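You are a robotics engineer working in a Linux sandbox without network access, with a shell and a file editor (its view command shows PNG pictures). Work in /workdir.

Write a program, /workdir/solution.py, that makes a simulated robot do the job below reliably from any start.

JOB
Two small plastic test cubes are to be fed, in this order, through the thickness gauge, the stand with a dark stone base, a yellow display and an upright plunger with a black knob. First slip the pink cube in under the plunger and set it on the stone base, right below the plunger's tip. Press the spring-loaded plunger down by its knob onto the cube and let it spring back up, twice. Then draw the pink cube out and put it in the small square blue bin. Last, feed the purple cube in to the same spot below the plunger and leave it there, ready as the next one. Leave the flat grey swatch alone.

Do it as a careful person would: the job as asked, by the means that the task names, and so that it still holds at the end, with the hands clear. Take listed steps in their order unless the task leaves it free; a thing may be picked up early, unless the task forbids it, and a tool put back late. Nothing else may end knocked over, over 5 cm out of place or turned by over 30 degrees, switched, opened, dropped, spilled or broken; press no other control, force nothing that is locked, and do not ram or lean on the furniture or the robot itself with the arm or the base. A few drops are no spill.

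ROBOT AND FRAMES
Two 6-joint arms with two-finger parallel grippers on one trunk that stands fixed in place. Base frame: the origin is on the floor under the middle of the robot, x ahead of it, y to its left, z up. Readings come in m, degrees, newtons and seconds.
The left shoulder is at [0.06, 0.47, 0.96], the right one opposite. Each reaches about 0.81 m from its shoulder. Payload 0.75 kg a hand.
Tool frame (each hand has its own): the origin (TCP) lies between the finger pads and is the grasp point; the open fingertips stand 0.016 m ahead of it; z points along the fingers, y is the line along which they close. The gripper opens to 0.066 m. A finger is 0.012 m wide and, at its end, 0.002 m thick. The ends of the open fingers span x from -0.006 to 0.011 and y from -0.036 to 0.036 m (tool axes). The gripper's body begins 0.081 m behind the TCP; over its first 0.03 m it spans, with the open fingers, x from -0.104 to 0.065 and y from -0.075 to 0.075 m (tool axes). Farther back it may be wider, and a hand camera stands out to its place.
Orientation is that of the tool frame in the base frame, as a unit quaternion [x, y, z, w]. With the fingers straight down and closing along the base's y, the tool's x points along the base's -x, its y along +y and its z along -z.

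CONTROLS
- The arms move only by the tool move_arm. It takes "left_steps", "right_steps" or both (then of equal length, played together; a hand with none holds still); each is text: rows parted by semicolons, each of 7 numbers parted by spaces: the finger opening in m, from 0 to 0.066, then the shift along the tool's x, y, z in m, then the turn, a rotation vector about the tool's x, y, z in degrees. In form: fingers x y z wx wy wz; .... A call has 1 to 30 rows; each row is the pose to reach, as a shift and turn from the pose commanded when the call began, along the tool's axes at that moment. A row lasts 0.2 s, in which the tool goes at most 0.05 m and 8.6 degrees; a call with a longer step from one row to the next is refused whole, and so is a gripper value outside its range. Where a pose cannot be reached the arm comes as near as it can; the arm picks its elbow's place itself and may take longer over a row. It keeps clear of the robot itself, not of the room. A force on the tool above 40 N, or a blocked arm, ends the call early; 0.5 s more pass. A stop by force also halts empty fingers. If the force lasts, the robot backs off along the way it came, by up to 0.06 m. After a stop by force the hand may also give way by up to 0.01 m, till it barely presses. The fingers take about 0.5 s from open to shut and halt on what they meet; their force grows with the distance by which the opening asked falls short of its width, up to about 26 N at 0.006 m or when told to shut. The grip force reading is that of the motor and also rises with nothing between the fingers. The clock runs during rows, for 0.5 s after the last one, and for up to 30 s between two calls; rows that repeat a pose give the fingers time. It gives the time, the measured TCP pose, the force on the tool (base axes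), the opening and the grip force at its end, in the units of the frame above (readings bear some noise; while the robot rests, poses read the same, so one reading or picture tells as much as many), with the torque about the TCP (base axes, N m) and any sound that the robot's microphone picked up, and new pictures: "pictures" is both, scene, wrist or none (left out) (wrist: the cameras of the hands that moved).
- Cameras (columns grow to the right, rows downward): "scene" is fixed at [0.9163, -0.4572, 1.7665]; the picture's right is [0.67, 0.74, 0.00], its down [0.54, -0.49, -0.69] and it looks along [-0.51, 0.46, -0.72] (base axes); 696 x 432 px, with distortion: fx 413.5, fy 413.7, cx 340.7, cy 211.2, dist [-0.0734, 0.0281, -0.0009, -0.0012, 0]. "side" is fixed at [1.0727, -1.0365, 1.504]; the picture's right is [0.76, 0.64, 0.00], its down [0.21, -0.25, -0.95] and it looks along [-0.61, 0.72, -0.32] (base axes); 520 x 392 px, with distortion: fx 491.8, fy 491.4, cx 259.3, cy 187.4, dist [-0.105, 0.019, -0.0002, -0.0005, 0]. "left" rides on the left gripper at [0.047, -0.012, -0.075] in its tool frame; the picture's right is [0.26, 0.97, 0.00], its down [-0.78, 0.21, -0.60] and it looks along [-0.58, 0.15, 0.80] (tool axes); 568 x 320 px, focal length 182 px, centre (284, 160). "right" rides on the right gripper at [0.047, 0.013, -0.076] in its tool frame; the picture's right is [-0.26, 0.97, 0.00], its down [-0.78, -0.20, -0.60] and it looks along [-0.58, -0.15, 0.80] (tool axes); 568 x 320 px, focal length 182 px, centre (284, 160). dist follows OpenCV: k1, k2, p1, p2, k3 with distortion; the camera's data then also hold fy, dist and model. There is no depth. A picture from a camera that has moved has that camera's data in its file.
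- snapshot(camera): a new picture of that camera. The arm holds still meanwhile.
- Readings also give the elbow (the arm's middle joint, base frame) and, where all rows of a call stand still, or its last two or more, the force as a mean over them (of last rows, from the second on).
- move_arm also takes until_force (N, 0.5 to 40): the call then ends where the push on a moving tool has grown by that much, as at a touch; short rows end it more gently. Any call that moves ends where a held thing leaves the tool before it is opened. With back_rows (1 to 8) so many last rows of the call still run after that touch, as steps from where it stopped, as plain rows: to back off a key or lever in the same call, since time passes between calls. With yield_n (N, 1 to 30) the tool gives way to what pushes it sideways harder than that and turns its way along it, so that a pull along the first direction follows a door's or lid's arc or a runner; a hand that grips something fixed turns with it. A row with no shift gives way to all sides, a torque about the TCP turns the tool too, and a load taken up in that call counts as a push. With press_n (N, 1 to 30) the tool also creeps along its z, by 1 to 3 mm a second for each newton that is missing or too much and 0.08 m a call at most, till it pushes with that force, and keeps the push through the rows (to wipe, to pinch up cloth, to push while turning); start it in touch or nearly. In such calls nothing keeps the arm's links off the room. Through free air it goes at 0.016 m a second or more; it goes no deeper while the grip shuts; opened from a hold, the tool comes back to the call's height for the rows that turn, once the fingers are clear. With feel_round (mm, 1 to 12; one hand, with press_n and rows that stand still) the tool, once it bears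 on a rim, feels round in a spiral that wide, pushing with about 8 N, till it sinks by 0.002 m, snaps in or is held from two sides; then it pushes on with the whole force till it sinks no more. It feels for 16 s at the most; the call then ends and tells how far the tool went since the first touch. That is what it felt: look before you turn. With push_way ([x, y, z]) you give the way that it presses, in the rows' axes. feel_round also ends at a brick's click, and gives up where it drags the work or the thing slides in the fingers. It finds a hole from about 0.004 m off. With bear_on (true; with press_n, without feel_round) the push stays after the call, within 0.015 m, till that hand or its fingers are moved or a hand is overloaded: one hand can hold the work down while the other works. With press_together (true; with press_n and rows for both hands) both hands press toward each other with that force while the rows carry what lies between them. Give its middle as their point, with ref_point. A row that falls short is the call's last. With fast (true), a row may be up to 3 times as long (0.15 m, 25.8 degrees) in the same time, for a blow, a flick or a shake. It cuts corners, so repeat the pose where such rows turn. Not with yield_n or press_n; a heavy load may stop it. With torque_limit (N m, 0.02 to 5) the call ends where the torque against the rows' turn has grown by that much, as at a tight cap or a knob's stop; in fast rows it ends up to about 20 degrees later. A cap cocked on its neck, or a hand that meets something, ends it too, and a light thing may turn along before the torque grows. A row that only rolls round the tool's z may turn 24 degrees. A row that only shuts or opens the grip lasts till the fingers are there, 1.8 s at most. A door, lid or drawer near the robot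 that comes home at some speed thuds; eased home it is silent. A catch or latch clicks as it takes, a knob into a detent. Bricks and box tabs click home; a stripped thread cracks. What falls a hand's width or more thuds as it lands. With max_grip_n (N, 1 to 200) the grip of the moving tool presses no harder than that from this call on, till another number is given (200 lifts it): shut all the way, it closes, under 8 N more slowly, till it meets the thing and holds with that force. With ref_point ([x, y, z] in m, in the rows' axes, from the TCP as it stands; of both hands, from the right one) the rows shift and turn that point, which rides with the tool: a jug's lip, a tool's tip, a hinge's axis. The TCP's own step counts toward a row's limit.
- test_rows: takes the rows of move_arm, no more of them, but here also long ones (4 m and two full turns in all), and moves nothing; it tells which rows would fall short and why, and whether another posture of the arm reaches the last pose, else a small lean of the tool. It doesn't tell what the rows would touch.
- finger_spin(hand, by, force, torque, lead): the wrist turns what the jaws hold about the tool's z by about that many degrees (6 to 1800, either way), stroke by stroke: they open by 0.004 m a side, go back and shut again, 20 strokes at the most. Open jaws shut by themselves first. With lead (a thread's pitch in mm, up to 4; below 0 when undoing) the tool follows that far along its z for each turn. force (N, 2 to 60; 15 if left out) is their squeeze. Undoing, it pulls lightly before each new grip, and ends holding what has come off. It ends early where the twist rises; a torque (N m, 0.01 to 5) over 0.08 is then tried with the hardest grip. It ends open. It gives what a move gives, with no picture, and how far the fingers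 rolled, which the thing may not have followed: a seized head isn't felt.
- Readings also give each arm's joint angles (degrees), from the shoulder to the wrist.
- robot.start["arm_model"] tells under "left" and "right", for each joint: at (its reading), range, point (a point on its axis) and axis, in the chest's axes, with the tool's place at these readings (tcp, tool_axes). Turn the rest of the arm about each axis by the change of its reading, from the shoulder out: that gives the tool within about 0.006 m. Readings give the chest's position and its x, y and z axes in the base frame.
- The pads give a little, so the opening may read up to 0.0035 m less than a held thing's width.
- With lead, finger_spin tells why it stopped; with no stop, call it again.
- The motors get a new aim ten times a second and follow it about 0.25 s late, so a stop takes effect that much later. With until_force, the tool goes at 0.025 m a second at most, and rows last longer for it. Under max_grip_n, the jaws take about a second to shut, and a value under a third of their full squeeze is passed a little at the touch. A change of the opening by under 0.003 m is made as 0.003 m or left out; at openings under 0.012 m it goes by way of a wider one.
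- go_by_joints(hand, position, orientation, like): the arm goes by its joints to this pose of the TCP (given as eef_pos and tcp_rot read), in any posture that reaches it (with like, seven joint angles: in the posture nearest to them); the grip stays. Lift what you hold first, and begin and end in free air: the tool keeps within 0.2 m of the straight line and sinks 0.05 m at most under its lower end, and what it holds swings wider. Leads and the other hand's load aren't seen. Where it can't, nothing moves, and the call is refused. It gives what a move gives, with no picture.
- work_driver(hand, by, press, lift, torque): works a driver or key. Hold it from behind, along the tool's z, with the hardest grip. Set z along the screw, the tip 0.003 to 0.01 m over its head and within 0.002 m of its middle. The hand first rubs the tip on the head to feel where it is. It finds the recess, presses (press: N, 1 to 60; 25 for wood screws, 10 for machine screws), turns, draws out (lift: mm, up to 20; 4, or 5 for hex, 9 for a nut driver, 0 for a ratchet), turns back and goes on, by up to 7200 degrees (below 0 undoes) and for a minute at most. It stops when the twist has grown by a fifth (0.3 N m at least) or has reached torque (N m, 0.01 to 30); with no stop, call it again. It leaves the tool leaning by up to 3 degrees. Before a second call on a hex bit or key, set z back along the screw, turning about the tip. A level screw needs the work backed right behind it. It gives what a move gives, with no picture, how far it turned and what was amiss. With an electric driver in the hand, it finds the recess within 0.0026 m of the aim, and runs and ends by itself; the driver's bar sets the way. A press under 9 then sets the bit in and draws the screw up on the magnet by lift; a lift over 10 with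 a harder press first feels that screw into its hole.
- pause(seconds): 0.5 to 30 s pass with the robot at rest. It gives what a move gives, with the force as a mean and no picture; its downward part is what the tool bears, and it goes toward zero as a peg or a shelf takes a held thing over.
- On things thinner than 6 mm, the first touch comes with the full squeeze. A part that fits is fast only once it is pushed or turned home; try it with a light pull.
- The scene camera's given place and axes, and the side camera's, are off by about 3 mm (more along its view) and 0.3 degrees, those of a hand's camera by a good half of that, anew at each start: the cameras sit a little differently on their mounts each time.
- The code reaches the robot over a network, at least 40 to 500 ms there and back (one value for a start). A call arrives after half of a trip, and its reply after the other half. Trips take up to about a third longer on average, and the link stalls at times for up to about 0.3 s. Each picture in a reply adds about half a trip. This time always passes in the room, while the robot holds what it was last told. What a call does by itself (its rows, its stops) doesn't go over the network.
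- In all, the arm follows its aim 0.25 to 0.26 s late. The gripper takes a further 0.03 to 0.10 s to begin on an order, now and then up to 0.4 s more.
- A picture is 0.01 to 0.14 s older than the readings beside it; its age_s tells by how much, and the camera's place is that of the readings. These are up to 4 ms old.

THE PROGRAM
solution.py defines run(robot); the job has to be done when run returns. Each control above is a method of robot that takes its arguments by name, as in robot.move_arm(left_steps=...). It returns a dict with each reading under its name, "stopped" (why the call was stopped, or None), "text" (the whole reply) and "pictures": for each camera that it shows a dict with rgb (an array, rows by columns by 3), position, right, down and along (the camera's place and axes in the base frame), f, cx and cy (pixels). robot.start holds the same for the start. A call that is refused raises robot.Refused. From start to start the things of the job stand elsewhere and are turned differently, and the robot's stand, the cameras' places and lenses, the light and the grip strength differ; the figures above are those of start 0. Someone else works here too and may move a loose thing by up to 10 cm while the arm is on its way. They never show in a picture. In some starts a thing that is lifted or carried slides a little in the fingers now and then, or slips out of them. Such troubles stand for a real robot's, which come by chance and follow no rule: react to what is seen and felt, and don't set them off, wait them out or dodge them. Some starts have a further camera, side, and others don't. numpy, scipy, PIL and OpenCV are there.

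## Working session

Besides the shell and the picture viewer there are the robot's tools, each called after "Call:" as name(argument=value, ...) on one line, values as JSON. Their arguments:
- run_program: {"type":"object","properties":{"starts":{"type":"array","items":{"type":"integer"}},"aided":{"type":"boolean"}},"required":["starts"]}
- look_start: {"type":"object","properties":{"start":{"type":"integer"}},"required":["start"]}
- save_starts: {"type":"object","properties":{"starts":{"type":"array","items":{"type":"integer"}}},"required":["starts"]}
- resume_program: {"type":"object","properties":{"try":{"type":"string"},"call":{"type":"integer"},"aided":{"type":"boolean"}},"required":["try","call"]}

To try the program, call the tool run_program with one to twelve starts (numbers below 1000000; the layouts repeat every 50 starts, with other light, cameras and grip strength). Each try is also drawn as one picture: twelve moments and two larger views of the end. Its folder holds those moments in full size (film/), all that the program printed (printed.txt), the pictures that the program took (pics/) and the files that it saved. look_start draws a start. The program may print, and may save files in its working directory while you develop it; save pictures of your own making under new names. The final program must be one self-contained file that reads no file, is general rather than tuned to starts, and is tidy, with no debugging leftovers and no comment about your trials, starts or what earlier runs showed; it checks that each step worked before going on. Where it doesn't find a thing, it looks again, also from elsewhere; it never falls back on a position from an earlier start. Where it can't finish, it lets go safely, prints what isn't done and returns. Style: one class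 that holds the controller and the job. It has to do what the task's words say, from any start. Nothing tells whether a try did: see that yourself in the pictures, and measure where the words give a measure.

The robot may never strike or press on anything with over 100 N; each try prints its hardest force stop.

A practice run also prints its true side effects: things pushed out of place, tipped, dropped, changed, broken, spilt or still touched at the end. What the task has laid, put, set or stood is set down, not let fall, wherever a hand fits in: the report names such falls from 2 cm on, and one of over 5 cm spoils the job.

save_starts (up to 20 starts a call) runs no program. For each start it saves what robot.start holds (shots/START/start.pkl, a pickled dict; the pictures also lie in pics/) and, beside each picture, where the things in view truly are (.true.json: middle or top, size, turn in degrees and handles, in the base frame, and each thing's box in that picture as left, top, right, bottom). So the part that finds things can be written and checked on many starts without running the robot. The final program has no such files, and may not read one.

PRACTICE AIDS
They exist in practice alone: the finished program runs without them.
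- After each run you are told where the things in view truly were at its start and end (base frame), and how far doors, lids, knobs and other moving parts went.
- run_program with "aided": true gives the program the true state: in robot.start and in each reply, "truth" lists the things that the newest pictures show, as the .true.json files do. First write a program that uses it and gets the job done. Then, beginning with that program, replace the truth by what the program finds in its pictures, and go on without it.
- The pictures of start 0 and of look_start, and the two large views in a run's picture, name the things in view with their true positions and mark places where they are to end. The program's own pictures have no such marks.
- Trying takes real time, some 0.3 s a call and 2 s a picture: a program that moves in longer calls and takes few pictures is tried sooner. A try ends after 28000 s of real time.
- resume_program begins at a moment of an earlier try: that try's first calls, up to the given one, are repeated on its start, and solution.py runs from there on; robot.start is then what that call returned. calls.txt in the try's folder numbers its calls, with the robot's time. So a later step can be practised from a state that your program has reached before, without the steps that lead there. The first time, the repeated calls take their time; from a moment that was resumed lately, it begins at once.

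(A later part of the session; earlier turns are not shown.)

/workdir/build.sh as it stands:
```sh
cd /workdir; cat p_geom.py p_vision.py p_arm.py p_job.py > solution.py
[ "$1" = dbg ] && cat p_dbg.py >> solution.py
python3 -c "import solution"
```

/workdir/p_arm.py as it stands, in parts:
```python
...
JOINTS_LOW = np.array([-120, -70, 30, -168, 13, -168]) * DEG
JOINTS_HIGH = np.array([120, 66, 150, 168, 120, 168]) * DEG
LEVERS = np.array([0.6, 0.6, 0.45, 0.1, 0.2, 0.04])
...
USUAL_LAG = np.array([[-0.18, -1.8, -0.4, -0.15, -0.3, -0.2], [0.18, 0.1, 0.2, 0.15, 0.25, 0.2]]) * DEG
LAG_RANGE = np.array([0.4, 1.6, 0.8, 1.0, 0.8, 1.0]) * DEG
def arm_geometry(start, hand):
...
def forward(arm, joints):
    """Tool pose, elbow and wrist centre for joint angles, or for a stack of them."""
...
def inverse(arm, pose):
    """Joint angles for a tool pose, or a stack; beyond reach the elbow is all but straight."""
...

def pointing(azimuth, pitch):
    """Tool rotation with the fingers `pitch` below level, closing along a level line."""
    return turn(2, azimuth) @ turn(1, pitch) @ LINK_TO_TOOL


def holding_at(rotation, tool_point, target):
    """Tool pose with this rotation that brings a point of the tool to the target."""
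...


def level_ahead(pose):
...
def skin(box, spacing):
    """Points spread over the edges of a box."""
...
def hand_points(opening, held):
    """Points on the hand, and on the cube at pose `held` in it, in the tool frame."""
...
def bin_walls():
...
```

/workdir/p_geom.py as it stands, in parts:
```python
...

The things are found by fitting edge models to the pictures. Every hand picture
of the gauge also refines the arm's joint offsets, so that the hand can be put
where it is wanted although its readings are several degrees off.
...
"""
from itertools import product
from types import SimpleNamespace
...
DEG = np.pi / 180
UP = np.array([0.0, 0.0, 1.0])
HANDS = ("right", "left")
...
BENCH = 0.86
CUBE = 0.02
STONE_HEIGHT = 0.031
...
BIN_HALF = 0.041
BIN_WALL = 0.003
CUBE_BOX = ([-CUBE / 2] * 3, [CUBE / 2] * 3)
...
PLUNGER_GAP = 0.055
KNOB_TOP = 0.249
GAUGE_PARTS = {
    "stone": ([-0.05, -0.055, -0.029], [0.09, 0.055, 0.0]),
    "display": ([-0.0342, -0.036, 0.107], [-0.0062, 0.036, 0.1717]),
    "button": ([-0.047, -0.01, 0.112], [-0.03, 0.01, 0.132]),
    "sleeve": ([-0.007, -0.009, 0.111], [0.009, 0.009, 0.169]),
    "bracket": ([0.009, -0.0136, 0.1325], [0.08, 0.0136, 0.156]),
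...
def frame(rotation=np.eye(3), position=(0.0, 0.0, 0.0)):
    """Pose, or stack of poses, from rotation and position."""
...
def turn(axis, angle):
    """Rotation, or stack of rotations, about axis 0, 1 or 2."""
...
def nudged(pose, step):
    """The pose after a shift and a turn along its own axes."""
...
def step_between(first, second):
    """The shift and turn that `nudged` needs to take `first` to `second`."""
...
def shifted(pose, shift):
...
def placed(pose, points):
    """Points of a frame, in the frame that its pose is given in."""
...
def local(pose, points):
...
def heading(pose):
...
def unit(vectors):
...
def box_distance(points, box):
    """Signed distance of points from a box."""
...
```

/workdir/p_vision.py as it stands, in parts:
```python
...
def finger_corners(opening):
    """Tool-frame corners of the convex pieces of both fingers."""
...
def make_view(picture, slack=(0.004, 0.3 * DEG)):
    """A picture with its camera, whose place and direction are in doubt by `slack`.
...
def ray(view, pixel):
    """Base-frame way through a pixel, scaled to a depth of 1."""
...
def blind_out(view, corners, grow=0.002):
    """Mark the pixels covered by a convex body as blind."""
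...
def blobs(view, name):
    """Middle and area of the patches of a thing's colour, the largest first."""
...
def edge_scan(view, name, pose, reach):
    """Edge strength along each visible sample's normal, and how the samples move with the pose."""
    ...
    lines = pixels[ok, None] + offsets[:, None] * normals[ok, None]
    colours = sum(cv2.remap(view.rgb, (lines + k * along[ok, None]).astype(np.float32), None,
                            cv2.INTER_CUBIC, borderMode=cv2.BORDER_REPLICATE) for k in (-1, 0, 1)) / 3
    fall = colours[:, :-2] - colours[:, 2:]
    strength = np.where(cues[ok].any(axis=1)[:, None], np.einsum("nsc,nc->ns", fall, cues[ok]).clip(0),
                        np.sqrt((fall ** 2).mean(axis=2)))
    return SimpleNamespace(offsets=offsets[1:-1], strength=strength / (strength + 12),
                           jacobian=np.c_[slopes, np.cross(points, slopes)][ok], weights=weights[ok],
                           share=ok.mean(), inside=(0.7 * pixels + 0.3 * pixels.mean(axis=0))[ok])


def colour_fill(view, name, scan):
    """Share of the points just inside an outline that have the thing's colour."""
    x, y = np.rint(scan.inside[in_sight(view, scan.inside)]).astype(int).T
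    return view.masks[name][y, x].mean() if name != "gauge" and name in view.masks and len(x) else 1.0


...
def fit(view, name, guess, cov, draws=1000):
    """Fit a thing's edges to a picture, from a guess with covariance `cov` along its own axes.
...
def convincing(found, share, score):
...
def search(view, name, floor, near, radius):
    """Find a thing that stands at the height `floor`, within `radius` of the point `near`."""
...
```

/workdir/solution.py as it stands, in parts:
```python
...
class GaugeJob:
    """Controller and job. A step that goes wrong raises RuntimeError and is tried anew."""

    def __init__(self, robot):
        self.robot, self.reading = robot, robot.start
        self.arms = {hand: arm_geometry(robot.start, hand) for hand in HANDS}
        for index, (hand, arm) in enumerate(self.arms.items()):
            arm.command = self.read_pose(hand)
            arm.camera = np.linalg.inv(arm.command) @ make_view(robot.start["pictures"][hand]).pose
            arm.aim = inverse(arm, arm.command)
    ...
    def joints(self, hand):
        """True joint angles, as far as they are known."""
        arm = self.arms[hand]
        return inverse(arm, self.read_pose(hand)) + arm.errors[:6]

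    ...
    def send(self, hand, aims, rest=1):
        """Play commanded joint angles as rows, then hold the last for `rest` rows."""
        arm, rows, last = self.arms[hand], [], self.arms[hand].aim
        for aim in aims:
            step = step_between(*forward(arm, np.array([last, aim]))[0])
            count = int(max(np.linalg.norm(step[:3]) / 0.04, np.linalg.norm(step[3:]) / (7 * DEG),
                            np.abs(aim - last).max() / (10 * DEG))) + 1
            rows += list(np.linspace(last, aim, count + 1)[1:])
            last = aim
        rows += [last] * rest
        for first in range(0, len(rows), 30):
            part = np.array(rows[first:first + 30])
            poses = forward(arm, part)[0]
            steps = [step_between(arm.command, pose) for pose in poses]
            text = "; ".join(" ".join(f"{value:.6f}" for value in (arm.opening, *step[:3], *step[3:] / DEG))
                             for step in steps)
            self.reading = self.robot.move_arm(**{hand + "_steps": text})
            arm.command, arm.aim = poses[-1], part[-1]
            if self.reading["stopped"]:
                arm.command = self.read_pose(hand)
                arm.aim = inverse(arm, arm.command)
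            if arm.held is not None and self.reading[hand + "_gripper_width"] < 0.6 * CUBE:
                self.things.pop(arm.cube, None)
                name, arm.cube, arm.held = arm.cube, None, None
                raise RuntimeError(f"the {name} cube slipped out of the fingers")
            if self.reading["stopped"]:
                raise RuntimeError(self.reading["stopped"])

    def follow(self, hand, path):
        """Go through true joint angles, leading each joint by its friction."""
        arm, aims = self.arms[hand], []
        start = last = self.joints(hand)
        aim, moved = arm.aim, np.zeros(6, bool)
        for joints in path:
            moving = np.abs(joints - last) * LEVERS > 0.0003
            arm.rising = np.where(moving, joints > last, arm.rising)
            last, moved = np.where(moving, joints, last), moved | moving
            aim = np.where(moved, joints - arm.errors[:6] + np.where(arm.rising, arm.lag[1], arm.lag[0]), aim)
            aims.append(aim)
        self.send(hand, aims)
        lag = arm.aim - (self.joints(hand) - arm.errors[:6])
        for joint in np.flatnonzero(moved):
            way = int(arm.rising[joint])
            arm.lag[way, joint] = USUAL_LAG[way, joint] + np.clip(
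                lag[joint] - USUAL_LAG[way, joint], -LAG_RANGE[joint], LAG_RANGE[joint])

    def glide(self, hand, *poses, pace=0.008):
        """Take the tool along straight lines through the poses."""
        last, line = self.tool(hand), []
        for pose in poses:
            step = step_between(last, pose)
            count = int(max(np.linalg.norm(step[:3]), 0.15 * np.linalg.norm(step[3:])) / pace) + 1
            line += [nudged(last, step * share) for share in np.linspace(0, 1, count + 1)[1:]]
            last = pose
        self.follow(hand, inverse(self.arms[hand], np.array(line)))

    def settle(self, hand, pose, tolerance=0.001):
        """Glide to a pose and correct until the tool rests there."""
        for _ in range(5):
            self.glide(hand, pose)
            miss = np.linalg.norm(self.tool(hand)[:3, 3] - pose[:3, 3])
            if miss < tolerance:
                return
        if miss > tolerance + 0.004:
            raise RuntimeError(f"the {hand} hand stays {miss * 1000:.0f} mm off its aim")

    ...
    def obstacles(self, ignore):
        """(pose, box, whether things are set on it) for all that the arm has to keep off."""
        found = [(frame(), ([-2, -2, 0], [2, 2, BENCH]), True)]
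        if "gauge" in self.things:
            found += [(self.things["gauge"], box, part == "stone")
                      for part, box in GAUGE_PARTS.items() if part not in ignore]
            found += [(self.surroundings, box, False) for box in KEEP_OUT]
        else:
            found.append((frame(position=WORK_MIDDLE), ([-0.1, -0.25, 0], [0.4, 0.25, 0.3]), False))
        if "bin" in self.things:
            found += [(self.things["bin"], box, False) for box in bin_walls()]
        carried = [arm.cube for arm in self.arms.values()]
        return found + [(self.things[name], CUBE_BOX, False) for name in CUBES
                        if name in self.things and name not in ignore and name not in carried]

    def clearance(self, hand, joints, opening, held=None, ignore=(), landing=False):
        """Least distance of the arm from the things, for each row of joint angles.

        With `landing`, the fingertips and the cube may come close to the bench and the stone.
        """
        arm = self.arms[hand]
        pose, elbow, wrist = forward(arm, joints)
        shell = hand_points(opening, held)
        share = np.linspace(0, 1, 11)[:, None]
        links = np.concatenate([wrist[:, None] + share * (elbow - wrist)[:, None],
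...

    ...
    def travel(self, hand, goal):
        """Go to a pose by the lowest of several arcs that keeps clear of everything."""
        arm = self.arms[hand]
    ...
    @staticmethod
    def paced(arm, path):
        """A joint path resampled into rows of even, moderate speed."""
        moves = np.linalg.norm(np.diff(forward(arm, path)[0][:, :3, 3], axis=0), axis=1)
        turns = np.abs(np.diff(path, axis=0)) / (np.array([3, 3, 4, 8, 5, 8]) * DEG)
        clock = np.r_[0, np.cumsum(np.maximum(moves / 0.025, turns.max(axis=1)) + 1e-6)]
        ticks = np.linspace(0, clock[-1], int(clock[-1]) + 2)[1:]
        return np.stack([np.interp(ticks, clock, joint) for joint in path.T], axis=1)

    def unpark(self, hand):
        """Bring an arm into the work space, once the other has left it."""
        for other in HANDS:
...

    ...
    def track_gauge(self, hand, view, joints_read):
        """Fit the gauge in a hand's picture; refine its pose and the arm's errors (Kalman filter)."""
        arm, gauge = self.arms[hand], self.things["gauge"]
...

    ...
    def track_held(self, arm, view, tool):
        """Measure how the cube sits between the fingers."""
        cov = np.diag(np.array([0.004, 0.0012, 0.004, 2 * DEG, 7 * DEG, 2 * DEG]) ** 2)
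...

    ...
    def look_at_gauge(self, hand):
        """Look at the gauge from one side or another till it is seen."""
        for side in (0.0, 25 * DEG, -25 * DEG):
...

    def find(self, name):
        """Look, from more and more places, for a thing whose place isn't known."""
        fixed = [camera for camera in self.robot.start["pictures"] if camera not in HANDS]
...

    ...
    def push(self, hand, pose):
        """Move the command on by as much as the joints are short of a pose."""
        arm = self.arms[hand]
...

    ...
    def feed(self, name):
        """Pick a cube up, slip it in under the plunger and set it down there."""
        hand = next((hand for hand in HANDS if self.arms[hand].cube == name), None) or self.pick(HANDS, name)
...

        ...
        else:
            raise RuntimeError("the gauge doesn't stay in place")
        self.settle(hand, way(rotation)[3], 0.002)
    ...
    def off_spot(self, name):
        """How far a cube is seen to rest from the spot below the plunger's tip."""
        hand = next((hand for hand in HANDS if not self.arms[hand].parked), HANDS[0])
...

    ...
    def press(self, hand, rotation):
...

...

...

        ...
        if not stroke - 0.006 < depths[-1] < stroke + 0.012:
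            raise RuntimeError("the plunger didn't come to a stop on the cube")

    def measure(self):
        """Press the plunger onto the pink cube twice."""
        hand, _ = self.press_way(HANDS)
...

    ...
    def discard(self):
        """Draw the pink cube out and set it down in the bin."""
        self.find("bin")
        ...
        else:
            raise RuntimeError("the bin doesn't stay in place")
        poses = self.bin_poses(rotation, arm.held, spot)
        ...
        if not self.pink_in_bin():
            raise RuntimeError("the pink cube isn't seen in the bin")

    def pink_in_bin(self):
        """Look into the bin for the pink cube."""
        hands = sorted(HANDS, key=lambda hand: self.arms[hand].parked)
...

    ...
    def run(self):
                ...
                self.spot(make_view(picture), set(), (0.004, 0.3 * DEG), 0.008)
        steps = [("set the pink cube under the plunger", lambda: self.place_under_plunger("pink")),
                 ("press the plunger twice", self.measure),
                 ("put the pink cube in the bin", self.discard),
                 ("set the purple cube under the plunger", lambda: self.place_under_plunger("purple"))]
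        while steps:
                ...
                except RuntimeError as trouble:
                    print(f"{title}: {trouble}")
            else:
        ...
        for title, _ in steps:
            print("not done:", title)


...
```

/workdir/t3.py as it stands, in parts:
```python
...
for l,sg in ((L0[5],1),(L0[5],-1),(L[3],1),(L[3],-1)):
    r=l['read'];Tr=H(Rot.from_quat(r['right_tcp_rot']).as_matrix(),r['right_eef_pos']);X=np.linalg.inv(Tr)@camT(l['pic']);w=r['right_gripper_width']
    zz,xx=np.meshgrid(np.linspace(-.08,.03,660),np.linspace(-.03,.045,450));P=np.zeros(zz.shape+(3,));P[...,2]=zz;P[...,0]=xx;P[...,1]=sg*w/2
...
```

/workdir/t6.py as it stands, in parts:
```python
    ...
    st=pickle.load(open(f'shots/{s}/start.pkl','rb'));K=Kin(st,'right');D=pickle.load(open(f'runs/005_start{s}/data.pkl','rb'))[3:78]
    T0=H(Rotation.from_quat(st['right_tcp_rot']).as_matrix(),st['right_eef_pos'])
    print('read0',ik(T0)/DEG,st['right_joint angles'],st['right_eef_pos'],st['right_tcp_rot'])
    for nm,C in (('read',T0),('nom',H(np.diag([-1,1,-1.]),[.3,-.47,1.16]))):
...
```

View /workdir/w/a.png

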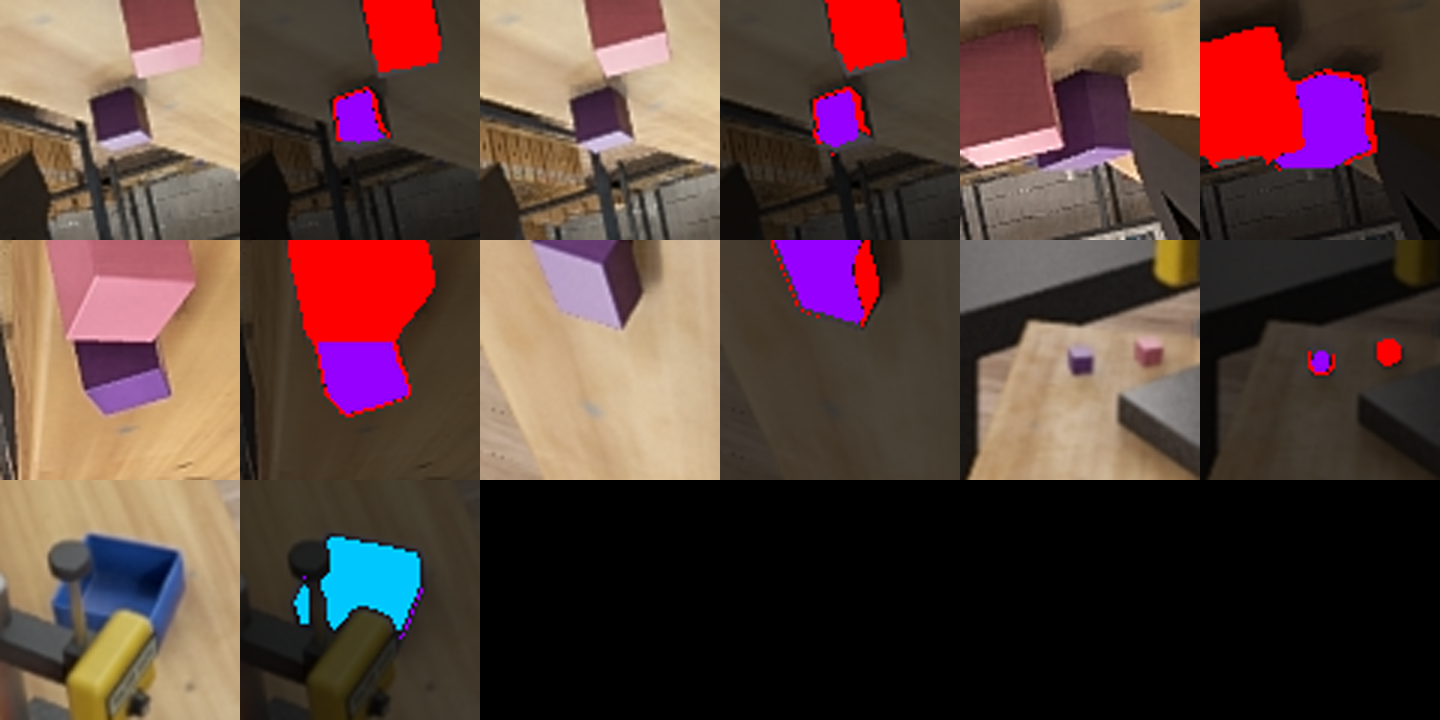

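```bash
cd /workdir && sed -i 's/inside=(0.7 \* pixels + 0.3 \* pixels.mean(axis=0))\[ok\]/inside=(pixels + pixels.mean(axis=0))[ok] \/ 2/; s/Share of the points just inside an outline/Share of the points half way inside an outline/' p_vision.py && cat > p_job.py <<'E'
# --------------------------------------------------------------------- job

CUBES = ("pink", "purple")
TITLES = {"gauge": "the gauge", "bin": "the bin", "pink": "the pink cube", "purple": "the purple cube"}
WORK_MIDDLE = np.array([0.45, 0.0, BENCH])
# Room, in the gauge's frame, that is left to the other things on the bench.
KEEP_OUT = (([-0.07, 0.06, -0.1], [0.2, 0.3, -0.016]),
            ([0.195, -0.14, -0.1], [0.6, 0.3, 0.036]),
            ([0.27, 0.07, -0.1], [0.6, 0.6, 0.18]),
            ([0.18, 0.16, -0.1], [0.6, 0.6, 0.18]),
            ([0.09, 0.25, -0.1], [0.6, 0.6, 0.18]))
GRIP_POINT = np.array([0.005, 0.0, 0.0095])
PRESS_POINT = np.array([0.0085, 0.0, 0.0135])
WIDE, AJAR, LOOSE, SHUT = 0.066, 0.042, 0.032, 0.0
STROKE = PLUNGER_GAP - CUBE
ON_SPOT = 0.004
ATTEMPTS = 7


def variances(*deviations):
    return np.diag(np.square(deviations))


def choices(*ranges):
    """All combinations of the values, as one array for each range."""
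    return np.array(list(product(*ranges))).T


def degrees(*values):
    return np.array(values) * DEG


def line_of_approach(pose, stations):
    """Poses that lie (back, up) from a pose, or from each of a stack."""
    return np.stack([shifted(pose, up * UP - back * level_ahead(pose)) for back, up in stations], axis=-3)


def resting_pose(rotation, held, spot):
    """Tool pose in which the held cube touches down on an edge so as to rock onto `spot`."""
    corners = placed(held, skin(CUBE_BOX, CUBE)) @ np.swapaxes(rotation, -1, -2)
    centre = rotation @ held[:3, 3]
    drop = centre[..., 2] - corners[..., 2].min(axis=-1)
    edge = np.take_along_axis(corners, np.argsort(corners[..., 2])[..., :2, None], axis=-2).mean(axis=-2)
    lean = (centre - edge) * [1, 1, 0]
    rock = unit(lean) * (CUBE / 2 - np.linalg.norm(lean, axis=-1, keepdims=True))
    return frame(rotation, spot - rock + drop[..., None] * UP - centre)


def tilt_cost(rotations, held):
    """Cost of setting the held cube down askew; it must not roll onto another face."""
    tilt = np.arccos((rotations @ held[:3, 2])[:, 2].clip(-1, 1))
    return np.where(tilt < 39 * DEG, tilt, np.inf)


class GaugeJob:
    """Controller and job. A step that goes wrong raises RuntimeError and is tried anew."""

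    def __init__(self, robot):
        self.robot, self.reading = robot, robot.start
        self.arms = {hand: arm_geometry(robot.start, hand) for hand in HANDS}
        for index, (hand, arm) in enumerate(self.arms.items()):
            arm.command = self.read_pose(hand)
            arm.camera = np.linalg.inv(arm.command) @ make_view(robot.start["pictures"][hand]).pose
            arm.aim = inverse(arm, arm.command)
            arm.park = arm.aim - [np.sign(arm.shoulder[1]) * 20 * DEG, 0, 0, 0, 0, 0]
            arm.opening = robot.start[hand + "_gripper_width"]
            arm.lag, arm.rising = USUAL_LAG.copy(), np.ones(6, bool)
            arm.errors = np.zeros(9)  # offsets of the joints, then of the camera on its mount
            arm.states = slice(6 + 9 * index, 15 + 9 * index)
            arm.cube, arm.held = None, None  # name and tool-frame pose of the cube in the fingers
            arm.exit = None  # height to rise to and pose to go to, to get out of a tight place
            arm.snags = []  # postures in which the arm was stopped
            arm.used, arm.parked, arm.calibrated = False, True, False
        self.fixed_cameras = [camera for camera in robot.start["pictures"] if camera not in HANDS]
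        self.cov = variances(*np.zeros(6), *2 * (*degrees(0.8, 1, 1.2, 2.5, 2.5, 5), 0.002, 0.002, 0.002))
        self.things, self.doubts, self.first_places = {}, {}, {}
        self.lost = set(TITLES)
        self.presses, self.fed = 0, None

    # ---- where the hands are

    def read_pose(self, hand):
        return frame(Rotation.from_quat(self.reading[hand + "_tcp_rot"]).as_matrix(),
                     self.reading[hand + "_eef_pos"])

    def joints(self, hand):
        """True joint angles, as far as they are known."""
        arm = self.arms[hand]
        return inverse(arm, self.read_pose(hand)) + arm.errors[:6]

    def tool(self, hand):
        return forward(self.arms[hand], self.joints(hand))[0]

    def holder(self, name):
        return next((hand for hand, arm in self.arms.items() if arm.cube == name), None)

    def nearest_hands(self):
        """The hands, the one that is at work first."""
        return sorted(HANDS, key=lambda hand: self.arms[hand].parked)

    # ---- moving

    def send(self, hand, aims, rest=1):
        """Play commanded joint angles as rows, then hold the last for `rest` rows."""
        arm, rows, last = self.arms[hand], [], self.arms[hand].aim
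        for aim in aims:
            step = step_between(*forward(arm, np.array([last, aim]))[0])
            count = int(max(np.linalg.norm(step[:3]) / 0.04, np.linalg.norm(step[3:]) / (7 * DEG),
                            np.abs(aim - last).max() / (10 * DEG))) + 1
            rows += list(np.linspace(last, aim, count + 1)[1:])
            last = aim
        rows += [last] * rest
        for first in range(0, len(rows), 30):
            part = np.array(rows[first:first + 30])
            poses = forward(arm, part)[0]
            steps = [step_between(arm.command, pose) for pose in poses]
            text = "; ".join(" ".join(f"{value:.6f}" for value in (arm.opening, *step[:3], *step[3:] / DEG))
                             for step in steps)
            self.reading = self.robot.move_arm(**{hand + "_steps": text})
            arm.command, arm.aim = poses[-1], part[-1]
            if self.reading["stopped"]:
                arm.command = self.read_pose(hand)
                arm.aim = inverse(arm, arm.command)
            if arm.cube and self.reading[hand + "_gripper_width"] < 0.6 * CUBE:
                name, arm.cube, arm.held = arm.cube, None, None
                self.note(name, self.tool(hand), BENCH, 0.02)
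                self.lost.add(name)
                raise RuntimeError(f"{TITLES[name]} slipped out of the fingers")
            if self.reading["stopped"]:
                arm.snags.append(self.joints(hand))
                raise RuntimeError(self.reading["stopped"])

    def follow(self, hand, path):
        """Go through true joint angles, leading each joint by its friction."""
        arm, aims = self.arms[hand], []
        last, aim, moved = self.joints(hand), arm.aim, np.zeros(6, bool)
        for joints in path:
            moving = np.abs(joints - last) * LEVERS > 0.0003
            arm.rising = np.where(moving, joints > last, arm.rising)
            last, moved = np.where(moving, joints, last), moved | moving
            aim = np.where(moved, joints - arm.errors[:6] + np.where(arm.rising, arm.lag[1], arm.lag[0]), aim)
            aims.append(aim)
        self.send(hand, aims)
        lag = arm.aim - (self.joints(hand) - arm.errors[:6])
        for joint in np.flatnonzero(moved):
            way = int(arm.rising[joint])
            arm.lag[way, joint] = USUAL_LAG[way, joint] + np.clip(
                lag[joint] - USUAL_LAG[way, joint], -LAG_RANGE[joint], LAG_RANGE[joint])

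    def glide(self, hand, *poses, pace=0.008):
        """Take the tool along straight lines through the poses."""
        last, line = self.tool(hand), []
        for pose in poses:
            step = step_between(last, pose)
            count = int(max(np.linalg.norm(step[:3]), 0.15 * np.linalg.norm(step[3:])) / pace) + 1
            line += [nudged(last, step * share) for share in np.linspace(0, 1, count + 1)[1:]]
            last = pose
        self.follow(hand, inverse(self.arms[hand], np.array(line)))

    def settle(self, hand, pose, tolerance):
        """Glide to a pose and correct until the tool rests there."""
        for attempt in range(6):
            self.glide(hand, pose)
            miss = np.linalg.norm(self.tool(hand)[:3, 3] - pose[:3, 3])
            if miss < tolerance + 0.0003 * attempt:
                return
        if miss > tolerance + 0.004:
            self.arms[hand].snags.append(self.joints(hand))
            raise RuntimeError(f"the {hand} hand stays {miss * 1000:.0f} mm off its aim")

    def push(self, hand, pose):
        """Move the command on by as much as the joints are short of a pose."""
        arm = self.arms[hand]
        self.send(hand, [arm.aim + inverse(arm, pose) - self.joints(hand)])

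    def set_fingers(self, hand, opening):
        if opening != self.arms[hand].opening:
            self.arms[hand].opening = opening
            self.send(hand, [], rest=4)

    def withdraw(self, hand):
        """Leave a tight place by the way noted on going in."""
        arm = self.arms[hand]
        if arm.exit:
            (height, outside), tool = arm.exit, self.tool(hand)
            self.glide(hand, shifted(tool, max(height - tool[2, 3], 0.0) * UP), outside)
            arm.exit = None

    def obstacles(self, ignore):
        """(pose, box, whether things are set on it) for all that the arm has to keep off."""
        found = [(frame(), ([-2, -2, 0], [2, 2, BENCH]), True)]
        if "gauge" in self.things:
            found += [(self.things["gauge"], box, part == "stone")
                      for part, box in GAUGE_PARTS.items() if part not in ignore]
            found += [(self.first_places["gauge"], box, False) for box in KEEP_OUT]
        else:
            found.append((frame(position=WORK_MIDDLE), ([-0.1, -0.25, 0], [0.4, 0.25, 0.3]), False))
        if "bin" in self.things:
            found += [(self.things["bin"], box, False) for box in bin_walls()]
        return found + [(self.things[name], CUBE_BOX, False) for name in CUBES
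                        if name in self.things and name not in ignore and not self.holder(name)]

    def clearance(self, hand, joints, opening, held=None, ignore=(), landing=False):
        """Least distance of the arm from the things, for each row of joint angles.

        With `landing`, the fingertips and the cube may come down onto the bench and the stone.
        """
        arm = self.arms[hand]
        pose, elbow, wrist = forward(arm, joints)
        shell = hand_points(opening, held)
        share = np.linspace(0, 1, 11)[:, None]
        links = np.concatenate([wrist[:, None] + share * (elbow - wrist)[:, None],
                                elbow[:, None] + share[1:6] * (arm.shoulder - elbow)[:, None],
                                (wrist + 0.03 * pose[:, :3, 2])[:, None]], axis=1)
        points = np.concatenate([placed(pose, shell), links], axis=1)
        radius = np.r_[np.zeros(len(shell)), np.full(links.shape[1], 0.03)]
        tips = np.r_[shell[:, 2] > -0.025, np.zeros(links.shape[1], bool)]
        room = np.full(len(joints), np.inf)
        for place, box, support in self.obstacles(ignore):
            inner = local(place, points)
            distance = box_distance(inner, box) - radius
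            if support and landing:
                distance[tips & (inner[..., 2] > box[1][2] - 0.003)] = np.inf
            room = np.minimum(room, distance.min(axis=1))
        return room

    def choose(self, hands, ways, costs, opening, held=None, ignore=(), wanted=0.012, least=0.003):
        """The best (hand, index of the way), or None. A way is the tool poses that it passes."""
        best, lowest = None, np.inf
        for hand in hands:
            arm = self.arms[hand]
            joints = inverse(arm, ways)
            usable = np.flatnonzero(((joints > JOINTS_LOW) & (joints < JOINTS_HIGH)).all(axis=(1, 2)))
            joints = joints[usable]
            total = (costs[usable] + 0.8 * arm.parked + 0.3 * (hand != HANDS[0])
                     + np.abs(joints[:, 0] - self.joints(hand)) @ [0.3, 0.3, 0.3, 0.2, 0.2, 0.1]
                     + 0.12 * (24 - joints[..., 4].min(axis=1) / DEG).clip(0)
                     + 0.06 * (62 - joints[..., 2].min(axis=1) / DEG).clip(0))
            for snag in arm.snags:
                total += 2 * np.exp(-np.square((joints - snag) / (12 * DEG)).sum(axis=2)).max(axis=1)
            order = np.argsort(total)
            for batch in (order[k:k + 30] for k in range(0, len(order), 30)):
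                if total[batch[0]] >= lowest:
                    break
                room = self.clearance(hand, joints[batch, -1], opening, held, ignore, True)
                batch, room = batch[room > least], room[room > least]
                if not len(batch):
                    continue
                for station in range(ways.shape[1] - 1):
                    room = np.minimum(room, self.clearance(hand, joints[batch, station], opening, held, ignore, True))
                final = np.where(room < least, np.inf, total[batch] + 500 * (wanted - room).clip(0))
                if final.min() < lowest:
                    best, lowest = (hand, usable[batch[final.argmin()]]), final.min()
        return best

    def travel(self, hand, goal):
        """Go to a pose by the lowest of several arcs that keeps clear of everything."""
        arm = self.arms[hand]
        if arm.parked:
            self.unpark(hand)
        start, end = self.joints(hand), inverse(arm, goal)
        share = np.linspace(0, 1, 41)[:, None]
        opening = max(arm.opening, self.reading[hand + "_gripper_width"])
        ends = self.clearance(hand, np.array([start, end]), opening, arm.held)
        needed = np.minimum(0.025, np.minimum(0.7 * ends[0] + 0.08 * share, 0.7 * ends[1] + 0.08 * (1 - share)))
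        best = (np.inf, None, 0.0)
        for lift, draw, ramp in product((0, 0.025, 0.05, 0.09, 0.14, 0.2, 0.26), (0, 0.05, 0.1), (0.5, 0.25)):
            cost = lift + (3.0 if arm.cube else 0.8) * draw + 0.03 * (ramp < 0.5)
            if cost >= best[0]:
                continue
            bump = np.sin(np.pi / 2 * np.minimum(np.minimum(share, 1 - share) / ramp, 1))
            progress = share if ramp == 0.5 else np.clip((share - 0.15) / 0.7, 0, 1)
            poses = forward(arm, start + progress * (end - start))[0]
            line = poses[0, :3, 3] + progress * (poses[-1, :3, 3] - poses[0, :3, 3])
            inward = unit((arm.shoulder - line) * [1, 1, 0])
            path = inverse(arm, frame(poses[:, :3, :3], line + bump * (lift * UP + draw * inward)))
            if (path[:, 4].min() < min(9 * DEG, start[4] - DEG) or path[:, 2].max() > 165 * DEG
                    or np.abs(path[:, 3:]).max() > 173 * DEG or np.abs(np.diff(path, axis=0)).max() > 30 * DEG):
                continue
            room = self.clearance(hand, path, opening, arm.held)
            cost += 25 * max((needed[:, 0] - room).max(), 0)
            if cost < best[0]:
                best = (cost, path, room.min())
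        if best[1] is None or best[2] < min(0.002, ends.min() - 0.002):
            arm.snags.append(end)
            raise RuntimeError(f"there is no clear path for the {hand} arm")
        self.follow(hand, paced(arm, best[1]))

    def unpark(self, hand):
        """Bring an arm into the work space, once the other has left it."""
        for other in HANDS:
            self.park(other)
        arm = self.arms[hand]
        if not arm.used:
            pose = forward(arm, arm.park)[0]
            self.reading = self.robot.go_by_joints(
                hand=hand, position=pose[:3, 3].tolist(), like=self.reading[hand + "_joint angles"],
                orientation=Rotation.from_matrix(pose[:3, :3]).as_quat().tolist())
            arm.command, arm.aim, arm.used = pose, arm.park, True
        arm.parked = False

    def park(self, hand):
        arm = self.arms[hand]
        if not arm.parked:
            self.travel(hand, forward(arm, arm.park + arm.errors[:6])[0])
            arm.parked = True

    # ---- seeing

    def camera_pose(self, hand, joints_read, errors):
        arm = self.arms[hand]
        return forward(arm, joints_read + errors[:6])[0] @ shifted(arm.camera, errors[6:])

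    def note(self, name, pose, floor, doubt):
        """Take up a new place of a thing, which stands upright at the height `floor`."""
        rise = {"gauge": STONE_HEIGHT, "bin": 0.0}.get(name, CUBE / 2)
        self.things[name] = frame(turn(2, heading(pose)), np.r_[pose[:2, 3], floor + rise])
        self.first_places.setdefault(name, self.things[name])
        self.lost.discard(name)
        if name == "gauge":
            self.cov[:6], self.cov[:, :6] = 0.0, 0.0
            self.cov[:6, :6] = variances(doubt, doubt, 0.0007, 0.6 * DEG, 1.2 * DEG, 3 * doubt)
        else:
            self.doubts[name] = variances(doubt, doubt, 0.001, *degrees(0.7, 0.7, 6))

    def track_gauge(self, hand, view, joints_read):
        """Fit the gauge in a hand's picture; refine its pose and the arm's errors (Kalman filter)."""
        arm, gauge = self.arms[hand], self.things["gauge"]
        slopes = np.zeros((6, len(self.cov)))
        slopes[:, :6] = np.eye(6)
        slopes[:, arm.states] = np.stack([
            step_between(gauge, view.pose @ np.linalg.solve(
                self.camera_pose(hand, joints_read, arm.errors + 1e-6 * way), gauge)) / 1e-6
            for way in np.eye(9)], axis=1)
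        expected = slopes @ self.cov @ slopes.T + variances(*[0.0004] * 3, *[0.1 * DEG] * 3)
        found = fit(view, "gauge", gauge, 2 * expected)
        if not convincing(found, 0.15, 0.6):
            return False
        gain = self.cov @ slopes.T @ np.linalg.inv(expected + np.linalg.inv(found.information / 2 + np.eye(6)))
        update = gain @ found.change
        self.cov -= gain @ slopes @ self.cov
        self.cov = (self.cov + self.cov.T) / 2
        self.things["gauge"] = nudged(gauge, update[:6])
        for other in self.arms.values():
            other.errors += update[other.states]
        view.pose = self.camera_pose(hand, joints_read, arm.errors)
        return True

    def track(self, view, name):
        """Fit a cube or the bin near its known place and blend the fit in; gives the fit or None."""
        pose, doubt = self.things[name], self.doubts[name] + variances(0.0012, 0.0012, 0.0004, 0, 0, DEG)
        reach = np.linalg.norm(pose[:3, 3] - view.pose[:3, 3])
        camera = variances(*[np.hypot(view.slack[0], view.slack[1] * reach)] * 3, *[view.slack[1]] * 3)
        found = fit(view, name, pose, 2 * (doubt + camera))
        if not convincing(found, 0.35, 0.55):
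            return None
        gain = doubt @ np.linalg.inv(doubt + camera + np.linalg.inv(found.information / 2 + np.eye(6)))
        self.things[name], self.doubts[name] = nudged(pose, gain @ found.change), doubt - gain @ doubt
        self.lost.discard(name)
        return found

    def track_held(self, arm, view, tool):
        """Measure how the cube sits between the fingers."""
        cov = variances(0.004, 0.002, 0.004, *degrees(2, 7, 2))
        best, most = None, 0.0
        for tilt in degrees(0, -15, 15, -30, 30):
            found = fit(view, arm.cube, tool @ nudged(arm.held, np.r_[0, 0, 0, 0, tilt, 0]), cov, 500)
            if convincing(found, 0.5, 0.55) and found.merit * (1 - 0.3 * abs(tilt)) > most:
                best, most = found, found.merit * (1 - 0.3 * abs(tilt))
        if best:
            arm.held = np.linalg.inv(tool) @ best.pose
        return bool(best)

    def relocate(self, view, name, merit):
        """Search a picture for a cube or the bin, and take up a find that has more than this merit."""
        gauge = self.things.get("gauge")
        near = WORK_MIDDLE if gauge is None else gauge[:3, 3]
        floors = {BENCH: 0.45, near[2]: 0.12} if name in CUBES and gauge is not None else {BENCH: 0.45}
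        place = None
        for floor, radius in floors.items():
            found = search(view, name, floor, near, radius)
            if not found or found.merit <= merit:
                continue
            middle = found.pose[:3, 3]
            on_stone = gauge is not None and box_distance(local(gauge, middle) * [1, 1, 0], GAUGE_PARTS["stone"]) <= 0
            taken = any(np.linalg.norm(self.things[other][:3, 3] - middle) < 0.7 * CUBE
                        for other in set(view.solids) - {name, "gauge"})
            if on_stone == (floor > BENCH) and not taken and unit(view.pose[:3, 3] - middle)[2] > 0.17:
                place, merit = (found.pose, floor), found.merit
        if place:
            self.note(name, *place, 0.008)
            self.track(view, name)
        return bool(place)

    def survey(self, view, close):
        """Bring the things that no hand holds up to date; gives the names of those seen."""
        if "gauge" in self.lost:
            found = search(view, "gauge", BENCH, WORK_MIDDLE, 0.5)
            if found:
                self.note("gauge", found.pose, BENCH, 0.008)
        seen = set()
        for name in ("bin", *CUBES):
            if self.holder(name):
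                continue
            view.solids = {other: pose for other, pose in self.things.items()
                           if other not in self.lost and not self.holder(other)}
            found = self.track(view, name) if name not in self.lost else None
            sure = found and found.score > 0.85
            if sure or self.relocate(view, name, 1.2 * found.merit if found else 0.0) or found:
                seen.add(name)
            elif close and name not in self.lost:
                scan = edge_scan(view, name, self.things[name], 2)
                if scan and scan.share > 0.6 and colour_fill(view, name, scan) < 0.15:
                    self.lost.add(name)
        return seen

    def look(self, camera):
        """Take a picture and bring all things in it up to date; `seen` in the view names them."""
        view = make_view(self.robot.snapshot(camera=camera)["pictures"][camera])
        if camera not in HANDS:
            view.seen = self.survey(view, close=False)
            return view
        arm, seen = self.arms[camera], set()
        joints_read = inverse(arm, view.pose @ np.linalg.inv(arm.camera))
        view.pose = self.camera_pose(camera, joints_read, arm.errors)
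        tool = forward(arm, joints_read + arm.errors[:6])[0]
        if arm.cube:
            if self.track_held(arm, view, tool):
                seen.add(arm.cube)
            blind_out(view, placed(tool @ arm.held, skin(CUBE_BOX, CUBE)))
        for piece in finger_corners(self.reading[camera + "_gripper_width"]):
            blind_out(view, placed(tool, piece))
        self.cov[arm.states, arm.states] += variances(*degrees(0.05, 0.07, 0.07, 0.15, 0.15, 0.2), *[0.0002] * 3)
        view.slack = (0.002, 0.5 * DEG) if arm.calibrated else (0.01, 4 * DEG)
        tracked = "gauge" not in self.lost and self.track_gauge(camera, view, joints_read)
        if not tracked:
            found = search(view, "gauge", BENCH, WORK_MIDDLE, 0.5)
            if found:
                self.note("gauge", found.pose, BENCH, 3 * view.slack[0])
                tracked = self.track_gauge(camera, view, joints_read)
        if tracked:
            view.slack = (0.001, 0.3 * DEG) if arm.calibrated else (0.003, 0.7 * DEG)
            seen.add("gauge")
        view.seen = seen | self.survey(view, close=arm.calibrated)
        return view

    def look_at(self, hands, target, side=0.0, pitch=58 * DEG, distance=0.24):
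        """Bring a hand's camera to a clear view of a point and look; None if no hand can."""
        azimuth, steeper, farther = choices(np.arange(-120, 121, 10) * DEG, degrees(0, 10, 20, -10), (0, 0.05, 0.1))
        rotations, sight = pointing(azimuth, pitch + steeper), unit(np.array([-0.38, 0.0, 0.92]))
        for hand in hands:
            arm = self.arms[hand]
            poses = frame(rotations, target - rotations @ arm.camera[:3, 3]
                          - (distance + farther[:, None]) * (rotations @ sight))
            radial = np.arctan2(*(target - arm.shoulder)[1::-1])
            costs = 3 * np.abs(azimuth - radial - side) + 2 * np.abs(steeper) + 10 * farther
            choice = self.choose([hand], poses[:, None], costs, WIDE, arm.held, wanted=0.04, least=0.025)
            if choice:
                if not arm.cube and self.clearance(hand, self.joints(hand)[None], WIDE)[0] > 0.01:
                    arm.opening = WIDE
                self.travel(hand, poses[choice[1]])
                return self.look(hand)
        return None

    def views_of(self, hands, target, pitch, distance):
        """Look at a point from one side after another."""
        for side in degrees(0, 30, -30):
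            view = self.look_at(hands, target, side, pitch, distance)
            if view:
                yield view

    def find(self, name):
        """Look, from more and more places, for a thing whose place isn't known."""
        for camera in self.fixed_cameras:
            if name in self.lost:
                self.look(camera)
        middle = self.things["gauge"][:3, 3] if "gauge" in self.things else WORK_MIDDLE
        last = [self.things[name][:3, 3]] if name in self.things else []
        around = [np.r_[middle[:2] + shift, BENCH] for shift in ((-0.08, -0.08), (0.05, -0.18), (-0.1, 0.08))]
        for hand in self.nearest_hands():
            for target, distance in [(place, 0.2) for place in last] + [(place, 0.3) for place in last + around]:
                if name in self.lost:
                    self.look_at([hand], target, pitch=(55 if distance < 0.3 else 75) * DEG, distance=distance)
            if name in self.lost:
                self.park(hand)
                for camera in self.fixed_cameras:
                    self.look(camera)
        if name in self.lost:
            raise RuntimeError(f"{TITLES[name]} is nowhere to be seen")

    def sight_gauge(self, hand):
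        """Look at the gauge from one side or another till it is seen."""
        target = placed(self.things["gauge"], [[-0.01, 0.0, 0.02]])[0]
        if not any("gauge" in view.seen for view in self.views_of([hand], target, 58 * DEG, 0.24)):
            self.lost.add("gauge")
            raise RuntimeError("the gauge isn't where it was")

    def calibrate(self, hand):
        """Have an arm measure its errors on the gauge before it goes close to anything."""
        if not self.arms[hand].calibrated:
            self.sight_gauge(hand)
            for side in degrees(30, -30):
                self.look_at([hand], placed(self.things["gauge"], [[-0.01, 0.0, 0.04]])[0], side, 50 * DEG, 0.22)
            self.arms[hand].calibrated = True

    def unmoved(self, hand, name, tolerance):
        """Look, and tell whether a thing is seen within `tolerance` of where it was thought to be."""
        before = self.things[name]
        if name not in self.look(hand).seen:
            return False
        turned = (heading(self.things[name]) - heading(before) + np.pi / 4) % (np.pi / 2) - np.pi / 4
        return np.linalg.norm((self.things[name] - before)[:3, 3]) < tolerance and abs(turned) < 7 * DEG

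    def inspect(self, hands, name):
        """Look at a cube or the bin from close by till it is seen; gives that view."""
        for _ in range(2):
            self.find(name)
            target = self.things[name][:3, 3] + 0.01 * UP
            for view in self.views_of(hands, target, (70 if name == "bin" else 50) * DEG, 0.19):
                if name in view.seen:
                    return view
                if name in self.lost:
                    break
            self.lost.add(name)
        raise RuntimeError(f"{TITLES[name]} can't be seen from close by")

    # ---- taking cubes and setting them down

    def on_stone(self, cube):
        return local(self.things["gauge"], cube[:3, 3])[2] > -0.005

    def grasp_poses(self, rotation, cube):
        """Tool poses before, near and at a cube."""
        stations = ((0.074, 0.015), (0.05, 0.01), (0.027, 0.006), (0, 0)) if self.on_stone(cube) else (
            (0.053, 0.053), (0.035, 0.035), (0.02, 0.02), (0, 0))
        return line_of_approach(holding_at(rotation, GRIP_POINT, cube[:3, 3]), stations)

    def grasp_way(self, hands, name, cube, steep=False):
        """Hand and tool rotation for taking the cube at that pose by two faces, or None."""
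        pitches = degrees(22, 19, 25, 30, 36, 45) if self.on_stone(cube) else degrees(35, 39, 44, 50, 57)
        face, skew, pitch = choices(np.arange(4) * np.pi / 2, np.arange(-12, 13, 4) * DEG,
                                    np.r_[pitches, degrees(66, 76, 86) if steep else []])
        rotations = pointing(heading(cube) + face + skew, pitch)
        costs = 7 * np.abs(skew) + 6 * np.abs(pitch - pitches[0])
        for opening in (AJAR, LOOSE):
            choice = self.choose(hands, self.grasp_poses(rotations, cube), costs, opening, ignore=(name,))
            if choice:
                return choice[0], rotations[choice[1]], opening
        return None

    def pick(self, hand, name, steep):
        """Take a cube between the fingertips and lift it clear."""
        arm = self.arms[hand]
        self.calibrate(hand)
        for _ in range(5):
            way = self.grasp_way([hand], name, self.things[name], steep)
            if not way:
                return
            _, rotation, opening = way
            self.set_fingers(hand, opening)
            far = self.grasp_poses(rotation, self.things[name])[0]
            self.travel(hand, far)
            before = self.things[name]
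            if self.unmoved(hand, name, 0.012):
                arm.exit = (self.grasp_poses(rotation, self.things[name])[3, 2, 3] + 0.01, far)
                self.settle(hand, self.grasp_poses(rotation, self.things[name])[2], 0.003)
                before = self.things[name]
                if self.unmoved(hand, name, 0.006):
                    break
                self.withdraw(hand)
            if self.things[name] is before:
                arm.snags.append(self.joints(hand))
                self.inspect([hand], name)
        else:
            raise RuntimeError(f"{TITLES[name]} doesn't stay in place")
        self.settle(hand, self.grasp_poses(rotation, self.things[name])[3], 0.0016)
        self.set_fingers(hand, SHUT)
        if not 0.7 * CUBE < self.reading[hand + "_gripper_width"] < 1.15 * CUBE:
            self.set_fingers(hand, opening)
            self.lost.add(name)
            raise RuntimeError(f"the fingers got no square hold of {TITLES[name]}")
        tool, raised = self.tool(hand), self.on_stone(self.things[name])
        upright = turn(2, np.arctan2(tool[1, 2], tool[0, 2]))
        arm.cube, arm.held = name, np.linalg.inv(tool) @ frame(upright, self.things[name][:3, 3])
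        arm.held[1, 3] = 0.0
        if not raised:
            arm.exit = (tool[2, 3], shifted(tool, 0.03 * UP))
        self.withdraw(hand)
        self.look(hand)

    def fetch(self, name, delivery):
        """Get a cube into a hand for which `delivery` finds a way, by way of the bench if need be."""
        for _ in range(4):
            for hand, arm in self.arms.items():
                if arm.cube == name and delivery([hand], arm.held):
                    return hand
                self.set_aside(hand)
            self.find(name)
            cube = self.things[name]
            hold = frame(pointing(0, (22 if self.on_stone(cube) else 35) * DEG).T, GRIP_POINT)
            hands = list(HANDS)
            while (way := self.grasp_way(hands, name, cube)) and not delivery([way[0]], hold):
                hands.remove(way[0])
            direct = way is not None
            way = way or self.grasp_way(HANDS, name, cube, steep=True)
            if not way:
                self.inspect(self.nearest_hands(), name)
                raise RuntimeError(f"no hand can get at {TITLES[name]}")
            self.pick(way[0], name, steep=not direct)
        raise RuntimeError(f"no hand can take {TITLES[name]} where it has to go")

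    def set_down(self, hand, pose, opening):
        """Lower the held cube from just above `pose` until the arm no longer sinks, and let go."""
        self.glide(hand, shifted(pose, 0.001 * UP), pace=0.003)
        for _ in range(6):
            height = self.tool(hand)[2, 3]
            self.push(hand, shifted(pose, (height - pose[2, 3] - 0.003) * UP))
            now = self.tool(hand)[2, 3]
            if (height - now < 0.0008 and now < pose[2, 3] + 0.003) or now < pose[2, 3] - 0.006:
                break
        self.let_go(hand, pose[2, 3] + (pose[:3, :3] @ self.arms[hand].held[:3, 3])[2] - CUBE / 2, opening)

    def let_go(self, hand, floor, opening):
        arm = self.arms[hand]
        name, cube = arm.cube, self.tool(hand) @ arm.held
        arm.cube, arm.held = None, None
        self.note(name, cube, floor, 0.004)
        self.set_fingers(hand, opening)
        self.withdraw(hand)

    def set_aside(self, hand):
        """Set what a hand holds down on a free spot between places where things have stood."""
        arm = self.arms[hand]
        if not arm.cube:
            return
        ground = [pose[:3, 3] * [1, 1, 0] + BENCH * UP for pose in self.first_places.values()]
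        spots = np.array([(1 - share) * a + share * b for a, b in combinations(ground, 2)
                          for share in (0.15, 0.35, 0.65, 0.85)])
        azimuth, pitch, index = choices(np.arange(-120, 121, 15) * DEG, degrees(33, 42, 52, 64, 78), range(len(spots)))
        rotations, spots = pointing(azimuth, pitch), spots[index.astype(int)]
        ways = line_of_approach(resting_pose(rotations, arm.held, spots), ((0.03, 0.05), (0, 0.02), (0, 0.005), (0, 0)))
        reach = np.max([np.linalg.norm(spots - other.shoulder, axis=1) for other in self.arms.values()], axis=0)
        choice = self.choose([hand], ways, 2 * tilt_cost(rotations, arm.held) + 15 * reach, WIDE, arm.held, wanted=0.02)
        if not choice:
            raise RuntimeError(f"there is no free spot for {TITLES[arm.cube]}")
        far, near, above, rest = ways[choice[1]]
        self.travel(hand, far)
        arm.exit = (near[2, 3], far)
        self.glide(hand, near)
        self.settle(hand, above, 0.003)
        self.set_down(hand, rest, AJAR)

    # ---- the gauge

    def feed_poses(self, rotation, held):
        return line_of_approach(resting_pose(rotation, held, self.things["gauge"][:3, 3]),
                                ((0.1, 0.02), (0.07, 0.017), (0.04, 0.013), (0, 0.008), (0, 0)))

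    def feed_way(self, hands, held, taker=None):
        """Hand and tool rotation for setting a cube under the plunger, or None.

        The cube is, if possible, turned so that the hand `taker` can draw it out again.
        """
        gauge = self.things["gauge"]
        turned, pitch = choices(np.arange(-100, 101, 5), np.arange(18, 33, 2) * DEG)
        rotations = pointing(heading(gauge) + turned * DEG, pitch)
        costs = 0.6 * np.abs(turned) * DEG + 4 * np.abs(pitch - 23 * DEG) + tilt_cost(rotations, held)
        for angle in range(0, 90, 10) if taker else ():
            if not self.grasp_way([taker], "pink", gauge @ frame(turn(2, angle * DEG), CUBE / 2 * UP)):
                costs += 3.0 * (np.abs((turned - angle + 45) % 90 - 45) < 11)
        choice = self.choose(hands, self.feed_poses(rotations, held), costs, AJAR, held, ignore=(self.fed,))
        return choice and (choice[0], rotations[choice[1]])

    def feed(self, name):
        """Pick a cube up, slip it in under the plunger and set it down there."""
        self.fed = name
        hand = self.fetch(name, self.feed_way)
        arm = self.arms[hand]
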